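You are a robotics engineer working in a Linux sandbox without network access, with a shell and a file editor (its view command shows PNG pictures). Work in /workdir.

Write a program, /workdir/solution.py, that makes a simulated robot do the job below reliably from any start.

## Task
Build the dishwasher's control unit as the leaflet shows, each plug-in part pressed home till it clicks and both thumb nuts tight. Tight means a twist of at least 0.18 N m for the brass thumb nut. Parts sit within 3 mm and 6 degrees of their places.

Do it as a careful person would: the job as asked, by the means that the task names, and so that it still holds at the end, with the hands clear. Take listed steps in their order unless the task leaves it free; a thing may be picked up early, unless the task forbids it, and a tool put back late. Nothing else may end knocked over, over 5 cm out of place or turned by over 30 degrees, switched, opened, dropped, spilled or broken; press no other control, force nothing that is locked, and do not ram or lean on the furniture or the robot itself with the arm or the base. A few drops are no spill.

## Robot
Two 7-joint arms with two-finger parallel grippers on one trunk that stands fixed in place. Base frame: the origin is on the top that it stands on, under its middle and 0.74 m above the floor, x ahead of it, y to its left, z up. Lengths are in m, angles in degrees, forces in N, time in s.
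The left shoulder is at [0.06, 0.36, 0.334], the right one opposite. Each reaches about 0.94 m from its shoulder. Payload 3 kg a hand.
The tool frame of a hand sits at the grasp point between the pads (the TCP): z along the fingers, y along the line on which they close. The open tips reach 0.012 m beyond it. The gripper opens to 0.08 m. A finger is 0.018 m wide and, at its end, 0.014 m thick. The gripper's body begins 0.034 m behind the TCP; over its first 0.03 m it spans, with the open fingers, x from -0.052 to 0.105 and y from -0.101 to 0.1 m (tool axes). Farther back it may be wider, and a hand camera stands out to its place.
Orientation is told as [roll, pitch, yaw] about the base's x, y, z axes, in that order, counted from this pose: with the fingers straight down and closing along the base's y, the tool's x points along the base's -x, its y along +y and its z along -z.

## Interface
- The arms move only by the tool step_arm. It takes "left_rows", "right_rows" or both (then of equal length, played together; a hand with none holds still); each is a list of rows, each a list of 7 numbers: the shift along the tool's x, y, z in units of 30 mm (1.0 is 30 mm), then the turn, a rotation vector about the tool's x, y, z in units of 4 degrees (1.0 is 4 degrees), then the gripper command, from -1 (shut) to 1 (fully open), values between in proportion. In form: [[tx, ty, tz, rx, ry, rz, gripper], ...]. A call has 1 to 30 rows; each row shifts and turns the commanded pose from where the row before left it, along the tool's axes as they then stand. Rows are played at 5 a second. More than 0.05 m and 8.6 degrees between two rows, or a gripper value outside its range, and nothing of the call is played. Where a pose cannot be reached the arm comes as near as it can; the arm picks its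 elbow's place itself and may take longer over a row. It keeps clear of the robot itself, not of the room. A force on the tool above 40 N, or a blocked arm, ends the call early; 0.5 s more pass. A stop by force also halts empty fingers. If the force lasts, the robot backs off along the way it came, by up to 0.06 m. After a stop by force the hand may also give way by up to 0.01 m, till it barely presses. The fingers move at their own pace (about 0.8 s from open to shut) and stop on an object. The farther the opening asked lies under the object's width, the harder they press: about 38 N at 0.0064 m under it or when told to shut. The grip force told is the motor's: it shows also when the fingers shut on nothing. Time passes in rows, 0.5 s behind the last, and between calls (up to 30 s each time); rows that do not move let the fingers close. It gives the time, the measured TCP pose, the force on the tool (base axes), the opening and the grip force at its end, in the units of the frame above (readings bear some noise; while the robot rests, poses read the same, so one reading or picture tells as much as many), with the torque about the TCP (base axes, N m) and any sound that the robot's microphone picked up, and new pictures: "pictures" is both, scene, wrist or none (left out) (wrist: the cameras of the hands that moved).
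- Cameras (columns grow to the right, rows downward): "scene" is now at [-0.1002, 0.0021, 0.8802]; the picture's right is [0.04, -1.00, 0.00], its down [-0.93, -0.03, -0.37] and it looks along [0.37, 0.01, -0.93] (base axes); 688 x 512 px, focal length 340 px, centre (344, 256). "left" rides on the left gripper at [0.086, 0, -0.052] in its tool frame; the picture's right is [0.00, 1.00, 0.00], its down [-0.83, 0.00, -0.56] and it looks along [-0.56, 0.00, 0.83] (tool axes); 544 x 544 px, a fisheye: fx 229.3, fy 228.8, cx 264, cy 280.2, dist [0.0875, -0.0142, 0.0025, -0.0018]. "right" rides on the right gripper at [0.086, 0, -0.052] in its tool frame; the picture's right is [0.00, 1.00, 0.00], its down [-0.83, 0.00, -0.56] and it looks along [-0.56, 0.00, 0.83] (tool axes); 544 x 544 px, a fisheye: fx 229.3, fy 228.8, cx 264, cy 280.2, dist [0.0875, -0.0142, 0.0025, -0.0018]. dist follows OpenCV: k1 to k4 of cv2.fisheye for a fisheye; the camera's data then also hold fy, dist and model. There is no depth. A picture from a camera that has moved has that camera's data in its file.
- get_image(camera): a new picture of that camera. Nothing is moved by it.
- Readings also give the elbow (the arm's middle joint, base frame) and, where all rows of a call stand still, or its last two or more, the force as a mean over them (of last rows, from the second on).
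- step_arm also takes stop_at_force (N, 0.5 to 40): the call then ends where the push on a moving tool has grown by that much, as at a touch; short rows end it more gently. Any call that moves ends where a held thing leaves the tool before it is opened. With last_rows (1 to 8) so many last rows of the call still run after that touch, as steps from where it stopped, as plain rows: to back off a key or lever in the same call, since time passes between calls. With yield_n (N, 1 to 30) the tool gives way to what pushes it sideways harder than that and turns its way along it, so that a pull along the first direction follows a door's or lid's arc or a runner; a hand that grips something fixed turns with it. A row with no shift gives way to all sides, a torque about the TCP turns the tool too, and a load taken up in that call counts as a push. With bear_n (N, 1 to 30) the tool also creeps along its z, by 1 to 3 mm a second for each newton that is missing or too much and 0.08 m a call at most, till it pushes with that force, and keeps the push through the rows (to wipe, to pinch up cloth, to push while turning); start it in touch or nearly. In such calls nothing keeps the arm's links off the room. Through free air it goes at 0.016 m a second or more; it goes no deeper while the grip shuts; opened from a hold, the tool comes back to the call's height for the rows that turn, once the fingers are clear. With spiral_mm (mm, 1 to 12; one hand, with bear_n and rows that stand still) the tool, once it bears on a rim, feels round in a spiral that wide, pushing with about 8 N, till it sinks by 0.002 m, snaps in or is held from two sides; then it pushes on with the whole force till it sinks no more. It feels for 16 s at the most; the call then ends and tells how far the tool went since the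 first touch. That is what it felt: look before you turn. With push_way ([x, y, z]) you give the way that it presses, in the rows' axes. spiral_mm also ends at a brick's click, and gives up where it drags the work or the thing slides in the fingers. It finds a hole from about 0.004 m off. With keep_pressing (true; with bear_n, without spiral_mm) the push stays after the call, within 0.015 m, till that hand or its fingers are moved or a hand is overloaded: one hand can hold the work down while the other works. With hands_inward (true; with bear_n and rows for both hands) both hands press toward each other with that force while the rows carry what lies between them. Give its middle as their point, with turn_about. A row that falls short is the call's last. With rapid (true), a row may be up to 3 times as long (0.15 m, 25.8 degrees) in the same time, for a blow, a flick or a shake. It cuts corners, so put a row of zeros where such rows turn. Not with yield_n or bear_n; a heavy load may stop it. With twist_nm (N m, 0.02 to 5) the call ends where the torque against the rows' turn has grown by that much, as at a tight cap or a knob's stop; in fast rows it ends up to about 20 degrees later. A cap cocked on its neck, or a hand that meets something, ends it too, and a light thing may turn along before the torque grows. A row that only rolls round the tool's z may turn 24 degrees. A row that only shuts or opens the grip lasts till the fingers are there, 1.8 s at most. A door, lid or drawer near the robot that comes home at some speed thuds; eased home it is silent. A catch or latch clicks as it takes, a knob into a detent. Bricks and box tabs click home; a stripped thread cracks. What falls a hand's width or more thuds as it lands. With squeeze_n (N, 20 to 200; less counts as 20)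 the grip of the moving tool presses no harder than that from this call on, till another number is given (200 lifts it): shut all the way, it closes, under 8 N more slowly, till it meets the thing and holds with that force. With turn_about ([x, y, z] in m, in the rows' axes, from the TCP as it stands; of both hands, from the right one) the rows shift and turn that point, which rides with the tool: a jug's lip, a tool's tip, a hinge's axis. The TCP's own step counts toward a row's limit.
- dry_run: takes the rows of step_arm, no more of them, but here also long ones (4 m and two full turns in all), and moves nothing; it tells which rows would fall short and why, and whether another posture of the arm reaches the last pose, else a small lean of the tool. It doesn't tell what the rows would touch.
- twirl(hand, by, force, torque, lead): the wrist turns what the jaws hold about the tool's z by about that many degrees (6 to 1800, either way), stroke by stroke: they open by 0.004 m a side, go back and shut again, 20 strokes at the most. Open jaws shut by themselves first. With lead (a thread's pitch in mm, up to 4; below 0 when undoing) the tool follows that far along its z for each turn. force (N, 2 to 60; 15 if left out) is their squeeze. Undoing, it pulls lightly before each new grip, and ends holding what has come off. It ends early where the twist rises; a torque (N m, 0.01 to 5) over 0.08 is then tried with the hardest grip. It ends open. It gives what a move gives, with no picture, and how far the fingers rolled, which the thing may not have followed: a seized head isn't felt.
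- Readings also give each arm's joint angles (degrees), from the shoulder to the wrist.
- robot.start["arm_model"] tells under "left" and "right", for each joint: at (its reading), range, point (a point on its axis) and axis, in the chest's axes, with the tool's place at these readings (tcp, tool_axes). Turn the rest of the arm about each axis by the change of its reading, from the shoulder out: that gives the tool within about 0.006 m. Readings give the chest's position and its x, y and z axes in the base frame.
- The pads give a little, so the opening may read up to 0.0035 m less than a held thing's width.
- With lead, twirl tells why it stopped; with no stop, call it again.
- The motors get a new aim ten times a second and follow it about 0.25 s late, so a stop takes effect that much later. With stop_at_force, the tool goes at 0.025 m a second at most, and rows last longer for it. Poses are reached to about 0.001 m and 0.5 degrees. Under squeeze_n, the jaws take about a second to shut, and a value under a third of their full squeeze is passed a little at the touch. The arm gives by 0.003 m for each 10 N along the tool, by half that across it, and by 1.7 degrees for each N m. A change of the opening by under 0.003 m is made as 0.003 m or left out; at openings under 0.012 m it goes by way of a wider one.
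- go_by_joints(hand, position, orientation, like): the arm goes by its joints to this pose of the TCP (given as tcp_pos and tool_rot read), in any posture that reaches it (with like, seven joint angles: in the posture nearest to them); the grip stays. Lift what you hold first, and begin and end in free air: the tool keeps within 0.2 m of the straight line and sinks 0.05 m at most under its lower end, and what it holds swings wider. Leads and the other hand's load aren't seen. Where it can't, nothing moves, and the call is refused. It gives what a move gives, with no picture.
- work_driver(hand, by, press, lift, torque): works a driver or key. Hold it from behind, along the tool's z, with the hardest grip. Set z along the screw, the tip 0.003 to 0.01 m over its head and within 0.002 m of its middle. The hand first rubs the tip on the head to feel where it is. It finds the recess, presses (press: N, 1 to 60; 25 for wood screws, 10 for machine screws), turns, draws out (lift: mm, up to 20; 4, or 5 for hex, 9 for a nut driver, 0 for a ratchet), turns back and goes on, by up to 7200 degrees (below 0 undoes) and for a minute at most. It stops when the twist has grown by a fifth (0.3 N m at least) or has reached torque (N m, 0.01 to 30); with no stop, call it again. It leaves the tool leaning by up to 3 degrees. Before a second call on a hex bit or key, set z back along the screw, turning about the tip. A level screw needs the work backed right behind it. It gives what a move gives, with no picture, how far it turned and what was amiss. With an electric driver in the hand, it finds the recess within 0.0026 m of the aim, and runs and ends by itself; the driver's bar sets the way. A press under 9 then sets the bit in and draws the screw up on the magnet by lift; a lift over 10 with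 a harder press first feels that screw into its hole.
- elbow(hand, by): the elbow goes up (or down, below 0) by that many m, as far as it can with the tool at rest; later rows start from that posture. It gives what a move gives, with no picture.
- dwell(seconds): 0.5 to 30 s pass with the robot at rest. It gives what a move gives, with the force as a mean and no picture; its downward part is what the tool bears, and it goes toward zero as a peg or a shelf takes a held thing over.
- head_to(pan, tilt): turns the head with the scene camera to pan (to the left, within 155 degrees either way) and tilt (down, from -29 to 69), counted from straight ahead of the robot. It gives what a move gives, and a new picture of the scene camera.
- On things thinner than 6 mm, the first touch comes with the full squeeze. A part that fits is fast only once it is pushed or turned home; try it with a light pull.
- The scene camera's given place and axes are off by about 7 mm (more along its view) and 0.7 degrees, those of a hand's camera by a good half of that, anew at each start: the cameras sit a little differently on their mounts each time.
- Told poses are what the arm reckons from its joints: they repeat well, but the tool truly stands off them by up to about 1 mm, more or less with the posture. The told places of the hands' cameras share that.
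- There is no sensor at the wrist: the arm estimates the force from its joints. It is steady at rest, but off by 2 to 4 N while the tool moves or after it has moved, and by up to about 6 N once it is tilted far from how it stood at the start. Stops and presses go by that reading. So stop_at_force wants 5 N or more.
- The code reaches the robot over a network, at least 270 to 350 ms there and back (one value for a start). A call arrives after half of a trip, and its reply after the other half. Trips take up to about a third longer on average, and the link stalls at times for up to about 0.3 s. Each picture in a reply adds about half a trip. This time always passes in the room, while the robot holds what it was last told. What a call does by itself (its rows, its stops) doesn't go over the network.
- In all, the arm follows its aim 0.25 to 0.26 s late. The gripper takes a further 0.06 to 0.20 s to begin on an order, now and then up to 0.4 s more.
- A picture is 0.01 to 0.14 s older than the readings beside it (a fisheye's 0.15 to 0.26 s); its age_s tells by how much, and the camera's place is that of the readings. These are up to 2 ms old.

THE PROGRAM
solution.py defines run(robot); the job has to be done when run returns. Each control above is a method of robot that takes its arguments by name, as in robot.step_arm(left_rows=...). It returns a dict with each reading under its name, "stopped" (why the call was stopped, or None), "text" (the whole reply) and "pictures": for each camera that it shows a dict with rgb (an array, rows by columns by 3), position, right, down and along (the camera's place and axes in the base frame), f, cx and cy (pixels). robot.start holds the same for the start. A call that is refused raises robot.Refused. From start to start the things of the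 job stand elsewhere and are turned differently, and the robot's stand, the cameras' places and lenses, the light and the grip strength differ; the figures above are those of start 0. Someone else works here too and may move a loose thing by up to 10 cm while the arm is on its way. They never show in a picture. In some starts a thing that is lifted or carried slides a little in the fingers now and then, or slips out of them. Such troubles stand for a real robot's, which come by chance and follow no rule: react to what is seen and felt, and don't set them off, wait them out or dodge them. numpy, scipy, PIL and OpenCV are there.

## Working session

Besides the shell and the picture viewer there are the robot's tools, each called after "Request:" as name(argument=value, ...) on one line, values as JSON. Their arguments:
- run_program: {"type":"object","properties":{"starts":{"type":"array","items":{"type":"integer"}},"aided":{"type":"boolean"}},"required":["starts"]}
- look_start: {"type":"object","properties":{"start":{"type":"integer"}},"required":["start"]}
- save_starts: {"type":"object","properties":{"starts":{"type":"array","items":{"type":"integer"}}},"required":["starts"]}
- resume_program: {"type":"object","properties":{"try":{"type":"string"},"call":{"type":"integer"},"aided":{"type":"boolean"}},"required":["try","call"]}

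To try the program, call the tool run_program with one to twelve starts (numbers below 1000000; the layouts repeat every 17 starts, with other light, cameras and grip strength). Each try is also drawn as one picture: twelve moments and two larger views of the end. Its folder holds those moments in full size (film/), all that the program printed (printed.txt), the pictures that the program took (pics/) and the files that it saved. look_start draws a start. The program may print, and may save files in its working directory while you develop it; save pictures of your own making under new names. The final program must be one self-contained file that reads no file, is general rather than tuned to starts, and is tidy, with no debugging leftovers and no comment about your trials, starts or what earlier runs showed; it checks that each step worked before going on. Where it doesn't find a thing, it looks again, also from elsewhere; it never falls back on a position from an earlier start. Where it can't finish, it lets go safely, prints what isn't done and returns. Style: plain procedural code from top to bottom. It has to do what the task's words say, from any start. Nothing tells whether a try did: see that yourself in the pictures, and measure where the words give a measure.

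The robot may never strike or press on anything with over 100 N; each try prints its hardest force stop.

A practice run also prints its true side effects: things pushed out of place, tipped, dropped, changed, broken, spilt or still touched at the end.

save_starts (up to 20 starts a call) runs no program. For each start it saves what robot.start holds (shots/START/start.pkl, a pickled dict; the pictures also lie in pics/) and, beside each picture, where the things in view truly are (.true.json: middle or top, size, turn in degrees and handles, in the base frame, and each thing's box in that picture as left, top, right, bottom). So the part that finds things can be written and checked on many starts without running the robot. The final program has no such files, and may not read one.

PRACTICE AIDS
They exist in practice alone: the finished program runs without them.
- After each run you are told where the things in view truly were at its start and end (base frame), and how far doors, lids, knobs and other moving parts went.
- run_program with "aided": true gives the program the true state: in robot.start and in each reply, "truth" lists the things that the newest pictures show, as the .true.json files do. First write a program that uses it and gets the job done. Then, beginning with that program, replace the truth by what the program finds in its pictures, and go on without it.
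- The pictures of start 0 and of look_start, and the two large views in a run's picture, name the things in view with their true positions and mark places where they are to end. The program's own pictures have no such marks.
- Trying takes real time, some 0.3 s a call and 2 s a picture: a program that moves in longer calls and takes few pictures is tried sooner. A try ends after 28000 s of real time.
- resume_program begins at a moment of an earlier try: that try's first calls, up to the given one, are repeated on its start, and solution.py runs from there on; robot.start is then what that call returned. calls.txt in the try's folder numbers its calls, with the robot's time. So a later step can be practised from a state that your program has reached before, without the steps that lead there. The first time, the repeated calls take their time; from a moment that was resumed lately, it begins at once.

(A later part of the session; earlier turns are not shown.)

```bash
cd /workdir && ls && wc -l src/*.py ex/*.py && cat src/10_geometry.py src/20_robot.py src/30_things.py
```

```text
__pycache__
ba.py
ba0.pkl
ba8.pkl
build.sh
cal.pkl
cfg.json
cp.py
crop.py
dev.py
dev_draw.py
ex
fake.py
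fit.pkl
lg.sh
m1.py
pics
runs
shot.py
shots
solution.py
src
start0
t1.py
t2.py
t3.py
t4.py
t5.py
t6.py
t7.py
t8.py
v
vis.py
  133 src/10_geometry.py
   98 src/20_robot.py
  103 src/30_things.py
  233 src/40_motion.py
   97 src/50_pictures.py
  146 src/55_board.py
  201 src/60_parts.py
  162 src/65_looking.py
  217 src/70_planning.py
  263 src/80_handling.py
   25 src/90_run.py
   48 ex/base.py
   56 ex/collect.py
   51 ex/devlog.py
   16 ex/e1.py
   29 ex/e2.py
   38 ex/e3.py
   56 ex/kin.py
   20 ex/survey0.py
 1992 total
"""Builds the dishwasher's control unit: plug-in parts, spacers, splash guard and thumb nuts.

The hand cameras find the things by fitting their outlines. Each part is moved with grasps that a
collision model picks; parts that lie on a side are first stood up on the table.
Lengths are in m and angles in degrees. A pose is a place p and a rotation matrix R.
"""
import collections
import heapq
import itertools

import cv2
import numpy as np
from scipy.optimize import least_squares, linear_sum_assignment
from scipy.spatial.transform import Rotation

MM = 0.001
EYE = np.eye(3)
UP = np.array([0.0, 0.0, 1.0])
HANDS = ("left", "right")
OTHER = {"left": "right", "right": "left"}


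# ---------------------------------------------------------------- geometry

def turn(axis, angle):
    """Rotation matrices about the x (0), y (1) or z (2) axis."""
    a = np.radians(np.asarray(angle, float))
    i, j = (axis + 1) % 3, (axis + 2) % 3
    m = np.zeros(a.shape + (3, 3))
    m[..., axis, axis] = 1
    m[..., i, i] = m[..., j, j] = np.cos(a)
    m[..., j, i], m[..., i, j] = np.sin(a), -np.sin(a)
    return m


def spin(vector):
    return Rotation.from_rotvec(vector, degrees=True).as_matrix()


def spin_of(R):
    return Rotation.from_matrix(R).as_rotvec(degrees=True)


def norm(v):
    return np.sqrt(np.einsum("...i,...i->...", v, v))


def apply(R, v):
    return (R @ np.asarray(v, float)[..., None])[..., 0]


def heading(v):
    return np.degrees(np.arctan2(v[1], v[0]))


def lattice(*axes):
    return np.stack(np.meshgrid(*axes, indexing="ij"), -1).reshape(-1, len(axes))


def solid(centre, half=(0, 0, 0), radius=0.0, R=EYE):
    """A box with rounded surroundings, given in mm, as one row of 16 numbers."""
    return np.r_[np.multiply(centre, MM), np.multiply(half, MM), np.ravel(R), radius * MM]


def axes_of(solids):
    return solids[..., 6:15].reshape(solids.shape[:-1] + (3, 3))


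def placed(solids, p, R):
    """The solids carried to one pose or to many."""
    p, R = np.asarray(p)[..., None, :], np.asarray(R)[..., None, :, :]
    centres = p + apply(R, solids[:, :3])
    out = np.array(np.broadcast_to(solids, centres.shape[:-1] + (16,)))
    out[..., :3] = centres
    out[..., 6:15] = (R @ axes_of(solids)).reshape(R.shape[:-3] + (len(solids), 9))
    return out


def lowest(solids):
    return (solids[..., 2] - (abs(axes_of(solids)[..., 2, :]) * solids[..., 3:6]).sum(-1) - solids[..., 15]).min(-1)


def in_frames(points, solids):
    """Each point in the frame of each solid: points by solids by 3."""
    A = axes_of(solids)
    local = points @ A.transpose(1, 0, 2).reshape(3, -1)
    return local.reshape(len(points), len(solids), 3) - np.einsum("ni,nij->nj", solids[:, :3], A)


def distances(points, solids):
    """Distance from each point to each solid."""
    return norm(np.maximum(abs(in_frames(points, solids)) - solids[:, 3:6], 0)) - solids[:, 15]


def separation(a, b):
    """The widest gap along any separating axis of boxes that are paired row by row."""
    C = axes_of(a).transpose(0, 2, 1) @ axes_of(b)
    t = np.einsum("ni,nij->nj", b[:, :3] - a[:, :3], axes_of(a))
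    ha, hb, D = a[:, 3:6], b[:, 3:6], abs(C)
    u, v = [1, 2, 0], [2, 0, 1]
    faces_a = abs(t) - ha - apply(D, hb)
    faces_b = abs(np.einsum("ni,nij->nj", t, C)) - hb - np.einsum("ni,nij->nj", ha, D)
    edges = (abs(t[:, v, None] * C[:, u] - t[:, u, None] * C[:, v]) - ha[:, u, None] * D[:, v]
             - ha[:, v, None] * D[:, u] - hb[:, None, u] * D[:, :, v] - hb[:, None, v] * D[:, :, u] - 1e-5)
    edges /= np.sqrt(np.maximum(1 - C * C, 1e-6))
    return np.maximum(np.maximum(faces_a, faces_b).max(1), edges.max((1, 2))) - a[:, 15] - b[:, 15]


def clearance(movers, fixed):
    """The least gap between each set of moving solids and the fixed ones; exact only when small."""
    a = movers.reshape(-1, 16)
    size = norm(a[:, 3:6])
    gaps = distances(a[:, :3], fixed) - (size + a[:, 15])[:, None]
    i, j = np.nonzero((gaps < 0.03) & (size > 0)[:, None])
    if len(i):
        b = fixed[j]
        local = np.einsum("ni,nij->nj", b[:, :3] - a[i, :3], axes_of(a[i]))
        from_b = norm(np.maximum(abs(local) - a[i, 3:6], 0)) - norm(b[:, 3:6]) - a[i, 15] - b[:, 15]
        gaps[i, j] = np.maximum(gaps[i, j], np.maximum(from_b, separation(a[i], b)))
    return gaps.min(1, initial=1.0).reshape(movers.shape[:-1]).min(-1)


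def hidden(eye, points, solids):
    """Which points lie behind or in one of the solids, seen from the eye."""
    start = in_frames(eye[None], solids)
    way = in_frames(points, solids) - start
    way[abs(way) < 1e-9] = 1e-9
    half = solids[:, 3:6] + 0.85 * solids[:, 15:]
    t0, t1 = (-half - start) / way, (half - start) / way
    enter, leave = np.minimum(t0, t1).max(2), np.maximum(t0, t1).min(2)
    return ((enter < leave) & (enter > 0) & (enter < 1)).any(1)


# ---------------------------------------------------------------- the robot's shape and kinematics

SHOULDER = {"left": np.array([0.06, 0.36, 0.334]), "right": np.array([0.06, -0.36, 0.334])}
SIGN = {"left": np.array([-1.0, 1, -1, 1, -1, 1, -1]), "right": np.ones(7)}
LOW = np.array([-164.0, -99, -164, 6, -164, -33, -209])
HIGH = np.array([164.0, 99, 164, 174, 164, 179, 119])
UPPER_ARM = np.array([0.0825, 0, 0.316])
FOREARM = np.array([-0.0825, 0, 0.384])
WRIST = np.array([-0.088, 0, 0.207])
DOWNWARD = np.diag([-1.0, 1.0, -1.0])
CAMERA_AT = np.array([0.0865, 0, -0.052])
CAMERA_DIP = 55.7
FULL_OPENING = 0.08

# Balls round the right arm's links, by the joint that carries them; the left arm is its mirror image.
LINKS = {
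    0: [solid((0, -72, 0), radius=62), solid((0, -35, -70), radius=58)],
    1: [solid((0, 72, 0), radius=62), solid((0, 30, 70), radius=60), solid((0, 0, 150), radius=62)],
    2: [solid((-75, 5, -85), radius=62), solid((0, 58, 0), radius=60)],
    3: [solid((0, -58, 0), radius=60), solid((-70, -5, 75), radius=62)],
    4: [solid((0, 0, -235), radius=60), solid((0, 50, -165), radius=46), solid((0, 82, -90), radius=42),
        solid((0, 78, 0), radius=58)],
    5: [solid((0, 8, 0), radius=56), solid((-88, 0, -22), radius=58), solid((-88, 0, 35), radius=50)],
    6: [solid((0, 0, -125), radius=50), solid((-42, -42, -125), radius=32)],
}
MIRROR = {"left": np.r_[1, -1, np.ones(14)], "right": np.ones(16)}
PALM = np.array([
    solid((0, 0, -55), (18, 100, 20), 2.5), solid((0, 0, -85), (22, 97, 17), 2.5),
    solid((0, 0, -97), (31, 31, 9), 2), solid((-36, 0, -62), (16, 18, 16), 2),
    solid((93, 0, -64), (12, 15, 12), 2.5, turn(1, 34)), solid((56, 0, -81), (30, 5, 4), 2, turn(1, -22))])
STAND = np.array(
    [solid((0, 0, 30), (22, 22, 30), 27), solid((-5, 0, 97), (84, 19, 13), 6),
     solid((-79, 0, 500), (13, 13, 400), 8, turn(1, -11.5))]
    + [part for y in (360, -360) for part in (
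        [solid((-5, y, 45), (70, 72, 30), 20), solid((60, y, 20), radius=76), solid((60, y, 75), radius=74)]
        + [solid((60, y, z), radius=63) for z in (135, 185, 235)])])
TABLE = np.array([solid((0, 0, -500), (3000, 3000, 500))])


def tool(yaw, tilt=0.0):
    """The tool pointing down, turned by yaw; a positive tilt raises its camera side."""
    return turn(2, yaw) @ turn(1, tilt) @ DOWNWARD


def fingers(opening):
    """The fingers' solids in the tool frame."""
    y = opening / MM / 2
    return np.array([part for s in (-1, 1) for part in (
        solid((0, s * (y + 7.3), 3), (8.8, 7.3, 9), 0.3),
        solid((0, s * (y + 17), -12), (9, 3, 10), 0.5, turn(0, s * 33)),
        solid((0, s * (y + 17), -28), (10, 9, 8), 0.5))])


def frames(hand, joints):
    """Place and rotation of each link; the last is the tool's pose."""
    q = np.asarray(joints, float) * SIGN[hand]
    R = [turn(2, q[..., 0])]
    for i in range(1, 7):
        R.append(R[-1] @ turn(1 if i % 2 else 2, q[..., i]))
    shoulder = np.broadcast_to(SHOULDER[hand], q.shape[:-1] + (3,))
    elbow = shoulder + R[2] @ UPPER_ARM
    wrist = elbow + R[3] @ FOREARM
    return list(zip((shoulder, shoulder, elbow, elbow, wrist, wrist, wrist + R[5] @ WRIST), R))


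def arm_solids(hand, joints, first=0):
    poses = frames(hand, joints)
    return np.concatenate([placed(LINKS[i] * MIRROR[hand], *poses[i]) for i in range(first, 7)], -2)


def postures(hand, p, R):
    """All joint angles that give this tool pose, in small steps of the last joint."""
    q7 = np.tile(np.arange(LOW[6] + 5, HIGH[6] - 4, 2.0) * SIGN[hand][6], 4)
    wrist_side, shoulder_side = np.repeat([[1, -1, 1, -1], [1, 1, -1, -1]], len(q7) // 4, 1)
    R6 = R @ turn(2, -q7)
    v = SHOULDER[hand] - p + R6 @ WRIST
    c = (norm(v) ** 2 - UPPER_ARM @ UPPER_ARM - FOREARM @ FOREARM) / (2 * norm(UPPER_ARM) * norm(FOREARM))
    q4 = np.degrees(np.arccos(np.clip(c, -1, 1))) + heading(UPPER_ARM[::-2]) - heading(FOREARM[::-2])
    v4, v6 = -(turn(1, -q4) @ UPPER_ARM + FOREARM), np.einsum("nji,nj->ni", R6, v)
    k = v4[:, 2] / np.hypot(v6[:, 0], v6[:, 2])
    q6 = np.degrees(np.arctan2(-v6[:, 0], v6[:, 2]) + wrist_side * np.arccos(np.clip(k, -1, 1)))
    q5 = heading(v4.T) - heading(apply(turn(1, q6), v6).T)
    R3 = R6 @ turn(1, -q6) @ turn(2, -q5) @ turn(1, -q4)
    q1 = heading(shoulder_side * R3[:, :, 2].T)
    q2 = shoulder_side * np.degrees(np.arccos(np.clip(R3[:, 2, 2], -1, 1)))
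    q3 = heading(shoulder_side * np.array([-R3[:, 2, 0], R3[:, 2, 1]]))
    middle = (LOW + HIGH) / 2
    q = (np.stack([q1, q2, q3, q4, q5, q6, q7], 1) * SIGN[hand] - middle + 180) % 360 - 180 + middle
    return q[(abs(c) < 1) & (abs(k) < 1) & ((q > LOW + 4) & (q < HIGH - 4)).all(1) & (q[:, 3] > 42)]


def strain(q):
    """How awkward postures are: near a joint's limit, twisted or stretched."""
    room = np.minimum(q - LOW, HIGH - q) / [1, 1, 1, 0.6, 1, 1, 1]
    return ((np.maximum(25 - room, 0) ** 2).sum(-1) / 80 + (q[..., 2] / 70) ** 2 + (q[..., 4] / 80) ** 2
            + (q[..., 0] / 130) ** 2 + (np.maximum(75 - q[..., 3], 0) / 20) ** 2)


# ---------------------------------------------------------------- the things of the job

# What tells a part's top: the colour at the places "on" against that at "off" (mm to either side of its
# middle, "proud" of its face), weighed so that it comes to about 1 for the top and 0 for a plain face.
DISC = dict(on=(4, 5), off=(9.3,), proud=0, gain=(0.3, 0.3, 0.3), base=0)
LID = dict(on=(0, 4), off=(22, 26), proud=0, gain=(0.05, 2.05, -1.95), base=1.1)
LABEL = dict(on=(0, 2, 3.5), off=(10, 13), proud=0, gain=(1.2, 1.2, 1.2), base=0)
WHITE_PRINT = dict(on=(3, 4, 5), off=(9.5, 10.5), proud=0, gain=(0.7, 0.7, 0.7), base=0)
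DARK_PRINT = dict(on=(3.5, 4.5, 5.5), off=(0, 10), proud=0, gain=(-7, 0, 0), base=0)
THIN_NUMBER = dict(on=(0.6, 1.8, 9.8), off=(5.5, 6.5), proud=0, gain=(-4, -4, 0), base=0)
BOLD_NUMBER = dict(on=(0.6, 1.8), off=(5.5, 6.5), proud=0, gain=(-5, 0, 0), base=0)
LOOP = dict(on=(0, 2, 4), off=(13, 15), proud=6.5, gain=(2.5, -2.5, 0), base=0)

# size: the body in mm, with z along the way it is plugged in; seats: where it goes on the board, in mm;
# tint: red less green, blue less green and brightness against the table, as logarithms.
KINDS = {
    "buzzer": dict(size=(22, 22, 20), round=True, seats=[(36, 52)], mark=DISC, tint=(0.04, 0.02, -0.4)),
    "capacitor": dict(size=(28, 28, 43.6), round=True, seats=[(-18, 52)], mark=LID, tint=(0.29, 0.76, -0.45)),
    "program module": dict(size=(15.6, 42, 32), round=False, seats=[(88, 50)], mark=LABEL, tint=(0, 0.06, 0.3)),
    "small relay": dict(size=(19.6, 27.4, 26), round=False, seats=[(-76, 0), (-28, 0), (20, 0)], mark=WHITE_PRINT,
                        tint=(0.02, 0.05, -1.2)),
    "heater relay": dict(size=(28, 32, 30), round=False, seats=[(78, 0)], mark=DARK_PRINT, tint=(0.66, -0.68, -0.1)),
    "yellow fuse": dict(size=(12.6, 27.6, 24.4), round=False, seats=[(-36, -50)], mark=THIN_NUMBER,
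                        tint=(0.15, -0.97, 0.3)),
    "red fuse": dict(size=(12.6, 27.6, 24.4), round=False, seats=[(-80, -50)], mark=BOLD_NUMBER,
                     tint=(1.4, -0.09, -0.5)),
    "blue jumper": dict(size=(14.8, 22.8, 21.8), round=False, seats=[(74, -50)], mark=LOOP, tint=(-0.47, 0.7, -0.3)),
    "white jumper": dict(size=(14.8, 22.8, 21.8), round=False, seats=[(26, -50)], mark=LOOP, tint=(0.06, 0, 0.6)),
    "spacer": dict(size=(17.6, 17.6, 52), round=True, seats=[(-127, 0), (127, 0)], mark=None, tint=(0.02, 0, 0.35)),
    "guard": dict(size=(51, 12, 21), round=False, seats=[(0, 0)], mark=None, tint=(0, 0.05, -1.1)),
    "thumb nut": dict(size=(25.6, 25.6, 12.6), round=True, seats=[(-127, 0), (127, 0)], mark=None,
                      tint=(0.35, -0.68, -0.6)),
}
BOARD_TOP = 12 * MM
RIM_TOP = 20 * MM
STUD_TOP = 84 * MM
PLATE = np.array([280, 80, 3]) * MM
LEVELS = {"guard": 67 * MM, "thumb nut": 67 * MM}
BOARD = np.array([
    solid((0, 0, 5), (142, 85, 5), 1), solid((0, 0, 10), (115, 80, 9.5)),
    solid((-82, 52, 31), (24, 10, 20), 1), solid((-82, 52, 30.5), (10.5, 17, 9.5), 4.5),
    solid((-127, 0, 42), (0.01, 0.01, 39), 3.5), solid((127, 0, 42), (0.01, 0.01, 39), 3.5)])
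LEAFLET_SLOPE = 60.0
LEAFLET_SIZE = np.array([303, 422]) * MM
LEAFLET = np.array([
    solid((78, 0, 132), (152, 211, 3), 6, turn(1, -LEAFLET_SLOPE)), solid((135, 0, 55), (55, 200, 55), 6),
    solid((100, 0, 0), (98, 210, 4), 3)])
BENCH_AIR = np.array([solid((500, 0, 130), (340, 700, 140))])

world = {}


def size_of(kind):
    return np.array(KINDS[kind]["size"]) * MM


def shape_of(kind, margin=1.0):
    """A thing's solids about the middle of its body; the guard's body is its handle."""
    half = np.array(KINDS[kind]["size"]) / 2
    shape = [solid((0, 0, 0), half, margin)]
    if KINDS[kind]["round"]:
        shape = [solid((0, 0, 0), half * [1, 0.38, 1], margin, turn(2, yaw)) for yaw in (0, 45, 90, 135)]
    if KINDS[kind]["mark"] is LOOP:
        shape.append(solid((0, 0, half[2] + 4), (1.5, 8, 4), margin))
    if kind == "guard":
        shape.append(solid((0, 0, -half[2] - PLATE[2] / MM / 2), PLATE / MM / 2, margin))
    return np.array(shape)


def flat_pose(spot):
    """The pose of something that stands on the table at (x, y, yaw)."""
    return np.array([spot[0], spot[1], 0.0]), turn(2, spot[2])


def on_board(points):
    p, R = flat_pose(world["board"])
    return p + np.asarray(points, float) @ R.T


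def furnishings():
    """The solids of the board and the leaflet; while they are unknown, all the room they may take."""
    if world["leaflet"] is None:
        return BENCH_AIR
    return np.r_[placed(LEAFLET, *flat_pose(world["leaflet"])), placed(BOARD, *flat_pose(world["board"]))]


def seat_pose(kind, seat):
    """Where the middle of a fitted part belongs, and the board's rotation."""
    level = LEVELS.get(kind, BOARD_TOP) + size_of(kind)[2] / 2
    return on_board([seat[0] * MM, seat[1] * MM, level]), turn(2, world["board"][2])


def screens():
    """The large fixed things that may hide something from a camera."""
    return STAND if world["leaflet"] is None else np.r_[STAND, furnishings()[:2]]


def part_solids(skip=None):
    shapes = [placed(shape_of(part["kind"], part["margin"]), part["p"], part["R"]) for part in world["parts"]
              if part is not skip and part["state"] in ("loose", "fitted")]
    return np.concatenate(shapes + [np.zeros((0, 16))])
```

```bash
cd /workdir && cat src/40_motion.py
```

```text
# ---------------------------------------------------------------- moving

PARKED = np.array([-55.0, -15, 0, 125, 0, 70, -55])


def command(control, **arguments):
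    """Calls one of the robot's controls and keeps its readings."""
    reply = getattr(world["robot"], control)(**arguments)
    world["told"].update({name: value for name, value in reply.items() if name != "pictures"})
    return reply


def joints(hand):
    return np.array(world["told"][hand + "_joint angles"])


def tcp(hand):
    told = world["told"]
    R = Rotation.from_euler("xyz", told[hand + "_tool_rot"], degrees=True).as_matrix() @ DOWNWARD
    return np.array(told[hand + "_tcp_pos"]), R


def opening(hand):
    return world["told"][hand + "_grip_width"]


def loads():
    """The solids of what the hands hold."""
    held = [placed(placed(shape_of(load[0]), *load[1:]), *tcp(hand)) for hand, load in world["load"].items() if load]
    return np.concatenate(held + [TABLE[:0]])


def opaque_parts():
    """The solids of the parts, but for the guard's clear plate."""
    solids = np.r_[part_solids(), loads()]
    return solids[solids[:, 3] < 0.1]


def hand_solids(width, load=None):
    """The hand in the tool frame, with the part that it holds as (kind, p, R)."""
    shape = np.r_[PALM, fingers(width)]
    return shape if load is None else np.r_[shape, placed(shape_of(load[0]), load[1], load[2])]


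def whole_arm(hand, q):
    return np.r_[arm_solids(hand, q), placed(hand_solids(FULL_OPENING), *frames(hand, q)[6])]


def surroundings(hand, skip=None, other=None):
    """All that this arm must keep clear of, with the other arm parked unless its joints are given."""
    arm = whole_arm(OTHER[hand], PARKED if other is None else other)
    arm[:, 15] += 0.008
    shoulder = solid(SHOULDER[hand] / MM, radius=105)
    return np.r_[TABLE, STAND, arm, [shoulder], furnishings(), part_solids(skip)]


def stance(hand, p, R, fixed, near=None):
    """The best posture for a tool pose and its cost, or None; with near, the one next to that."""
    q = postures(hand, p, R)
    cost = strain(q) if near is None else norm(q - near) / 10
    best = np.argsort(cost)[:24 if near is None else 3]
    if not len(best):
        return None
    q, gap = q[best], clearance(arm_solids(hand, q[best], 2), fixed)
    cost = cost[best] + np.maximum(0.03 - gap, 0) * 80 + 1000 * (gap < 0.004)
    return (q[cost.argmin()], cost.min()) if cost.min() < 1000 else None


def swing_is_free(hand, qa, qb, shape, fixed):
    """Whether the arm can go straight from one posture to another by its joints.

    It has to stay above anything unknown on the table, and away from what is known, as far as its ends allow."""
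    q = np.linspace(qa, qb, 4 + int(abs(qb - qa).max() / 2.5))
    p, R = frames(hand, q)[6]
    line = np.linspace(p[0], p[-1], len(q))
    if norm(p - line).max() > 0.17 or p[:, 2].min() < min(p[0, 2], p[-1, 2]) - 0.035:
        return False
    movers = np.concatenate([arm_solids(hand, q, 2), placed(shape, p, R)], 1)

    def is_kept(gap, usual):
        wanted = np.minimum(gap[0] + 0.1 * norm(p - p[0]), gap[-1] + 0.1 * norm(p - p[-1])) - 0.002
        return bool((gap >= np.minimum(wanted, usual)).all())

    return is_kept(lowest(movers), 0.058) and is_kept(clearance(movers, fixed[1:]), 0.018)


def waypoints(hand, start, goal, fixed):
    """Postures by way of which the arm can mostly get from start to goal."""
    stops = []
    for q in (start, goal):
        p, R = frames(hand, q)[6]
        for shift in (0.05 * UP, 0.14 * UP, -0.1 * R[:, 2], 0.3 * UP):
            found = stance(hand, p + shift, R, fixed, q)
            stops += [found[0]] if found else []
        easy = np.array([np.clip(q[0], -40, 60), -10, 0, 115, 0, 75, np.clip(q[6], -180, 90)])
        stops += [easy, (q + easy) / 2, (q + easy) / 2 + [0, -10, 0, -20, 0, 0, 0], q + [0, 0, 0, -25, 0, 0, 0]]
    middle = (start + goal) / 2
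    stops += [middle, middle + [0, -15, 0, -10, 0, 0, 0], middle + [0, -30, 0, -20, 0, 0, 0]]
    return np.array(stops + [[q1, -10, 0, 115, 0, 75, middle[6]] for q1 in (-30, 10, 45)])


def detours(hand, start, goal):
    """More postures, scattered round both ends and between them, with the tool higher than at the ends."""
    shares = np.repeat([0, 0, 0.2, 0.5, 0.8, 1, 1], 40)[:, None]
    scatter = np.repeat([8, 20, 25, 30, 25, 20, 8], 40)[:, None] * np.random.default_rng(1).normal(size=(280, 7))
    stops = start + shares * (goal - start) + scatter
    levels = frames(hand, np.r_[stops, [start, goal]])[6][0][:, 2]
    return stops[(levels[:-2] > levels[-2:].min() + 0.02) & (levels[:-2] < 0.6)]


def chain_through(nodes, is_open):
    """The quickest chain of open swings from the first node to the second, or None."""
    reached, queue = set(), [(0.0, 0.0, [0])]
    for _ in range(900):
        while queue and queue[0][2][-1] in reached:
            heapq.heappop(queue)
        if not queue:
            break
        _, spent, chain = heapq.heappop(queue)
        last = chain[-1]
        if last and not is_open(nodes[chain[-2]], nodes[last]):
            continue
        if last == 1:
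            return nodes[chain]
        reached.add(last)
        for i in set(range(len(nodes))) - reached:
            total = spent + 50 + abs(nodes[i] - nodes[last]).max()
            heapq.heappush(queue, (total + 1.3 * abs(nodes[i] - nodes[1]).max() + 50 * (i != 1), total, chain + [i]))
    return None


def route(hand, start, goal, shape, fixed, refused=()):
    """The postures after the start on a free way to the goal, or None."""
    def is_open(qa, qb):
        tried = any(abs(qa - a).max() < 4 and abs(qb - b).max() < 4 for a, b in refused)
        return not tried and swing_is_free(hand, qa, qb, shape, fixed)

    if is_open(start, goal):
        return [goal]
    stops = waypoints(hand, start, goal, fixed)
    for stops in (stops, np.r_[stops, detours(hand, start, goal)]):
        stops = np.clip(stops, LOW + 5, HIGH - 5)
        movers = np.concatenate([arm_solids(hand, stops, 2), placed(shape, *frames(hand, stops)[6])], 1)
        stops = stops[(clearance(movers, fixed) > 0.012) & (lowest(movers) > 0.05)]
        backward = frames(hand, goal)[6][0][2] < frames(hand, start)[6][0][2]
        chain = chain_through(np.r_[[goal, start] if backward else [start, goal], stops],
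                              (lambda qa, qb: is_open(qb, qa)) if backward else is_open)
        if chain is not None:
            return list(chain[::-1] if backward else chain)[1:]
    return None


def swing(hand, goal):
    """Takes the arm to a posture through free air. Tells whether it got there."""
    refused = []
    for _ in range(5):
        chain = route(hand, joints(hand), goal, hand_solids(opening(hand), world["load"][hand]),
                      surroundings(hand, other=joints(OTHER[hand])), refused)
        if chain is None:
            return False
        for q in chain:
            p, R = frames(hand, q)[6]
            angles = Rotation.from_matrix(R @ DOWNWARD).as_euler("xyz", degrees=True)
            before = joints(hand)
            try:
                command("go_by_joints", hand=hand, position=p.tolist(), orientation=angles.tolist(), like=q.tolist())
            except world["robot"].Refused:
                refused.append((before, q))
                break
            arrived = norm(tcp(hand)[0] - p) < 0.004
            world["aim"][hand] = (p, R) if arrived else tcp(hand)
            if world["load"][hand] is not None and opening(hand) < 0.005:
                return False
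            if not arrived:
                refused.append((joints(hand), q))
                break
        else:
            return True
    return False


def park(hand):
    return abs(joints(hand) - PARKED).max() < 12 or swing(hand, PARKED)


def travel(hand, goal):
    """Parks the other arm and takes this one to a posture."""
    world["active"] = hand
    park(OTHER[hand])
    return swing(hand, goal)


def glide(hand, p=None, R=None, width=None, step=0.025, rests=0, **options):
    """Moves the tool along a straight line, with the fingers told to that width. Gives the reply."""
    p0, R0 = world["aim"][hand]
    p, R = p0 if p is None else p, R0 if R is None else R
    if width is not None:
        world["grip"][hand] = float(np.clip(2 * width / FULL_OPENING - 1, -1, 1))
    twist = spin_of(R0.T @ R)
    n = int(np.clip(np.ceil(max(norm(p - p0) / step, norm(twist) / 6)), 1, 30 - rests))
    rows = [[*((R0 @ spin(twist * i / n)).T @ (p - p0) / n / 0.03), *(twist / n / 4), world["grip"][hand]]
            for i in range(n)] + [[0] * 6 + [world["grip"][hand]]] * rests
    reply = command("step_arm", **{hand + "_rows": np.array(rows, float).tolist()}, **options)
    arrived = not reply["stopped"] and "bear_n" not in options and norm(tcp(hand)[0] - p) < 0.003
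    world["aim"][hand] = (p, R) if arrived else tcp(hand)
    return reply


def viewpoint(target, distances_, dips, yaws, hands=HANDS, liking=None):
    """A hand and posture from which a camera sees the target well, or None."""
    options = []
    for hand in hands:
        fixed = surroundings(hand)
        views = lattice(distances_, dips, yaws)
        R = tool(views[:, 2], views[:, 1] - CAMERA_DIP)
        eyes = target - views[:, :1] * apply(turn(2, views[:, 2]) @ turn(1, views[:, 1]), [1, 0, 0])
        p = eyes - R @ CAMERA_AT
        shape = hand_solids(FULL_OPENING, world["load"][hand])
        free = clearance(placed(shape, p, R), fixed) > 0.015
        cost = (views[:, 0] - distances_[0]) * 30 + abs(views[:, 1] - dips[0]) / 12
        cost = cost + (0 if liking is None else liking(eyes)) + (hand != world["active"])
        bound = np.inf
        for i in np.flatnonzero(free)[np.argsort(cost[free])]:
            if cost[i] > bound:
                break
            found = stance(hand, p[i], R[i], fixed)
            if found and not hidden(eyes[i], target[None] + 0.012 * UP, screens())[0]:
                total = cost[i] + found[1] / 2 + abs(found[0] - joints(hand)).max() / 90
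                options.append((total, len(options), hand, found[0]))
                bound = min(bound, total - 0.5)
    return [option[2:] for option in sorted(options)]
```

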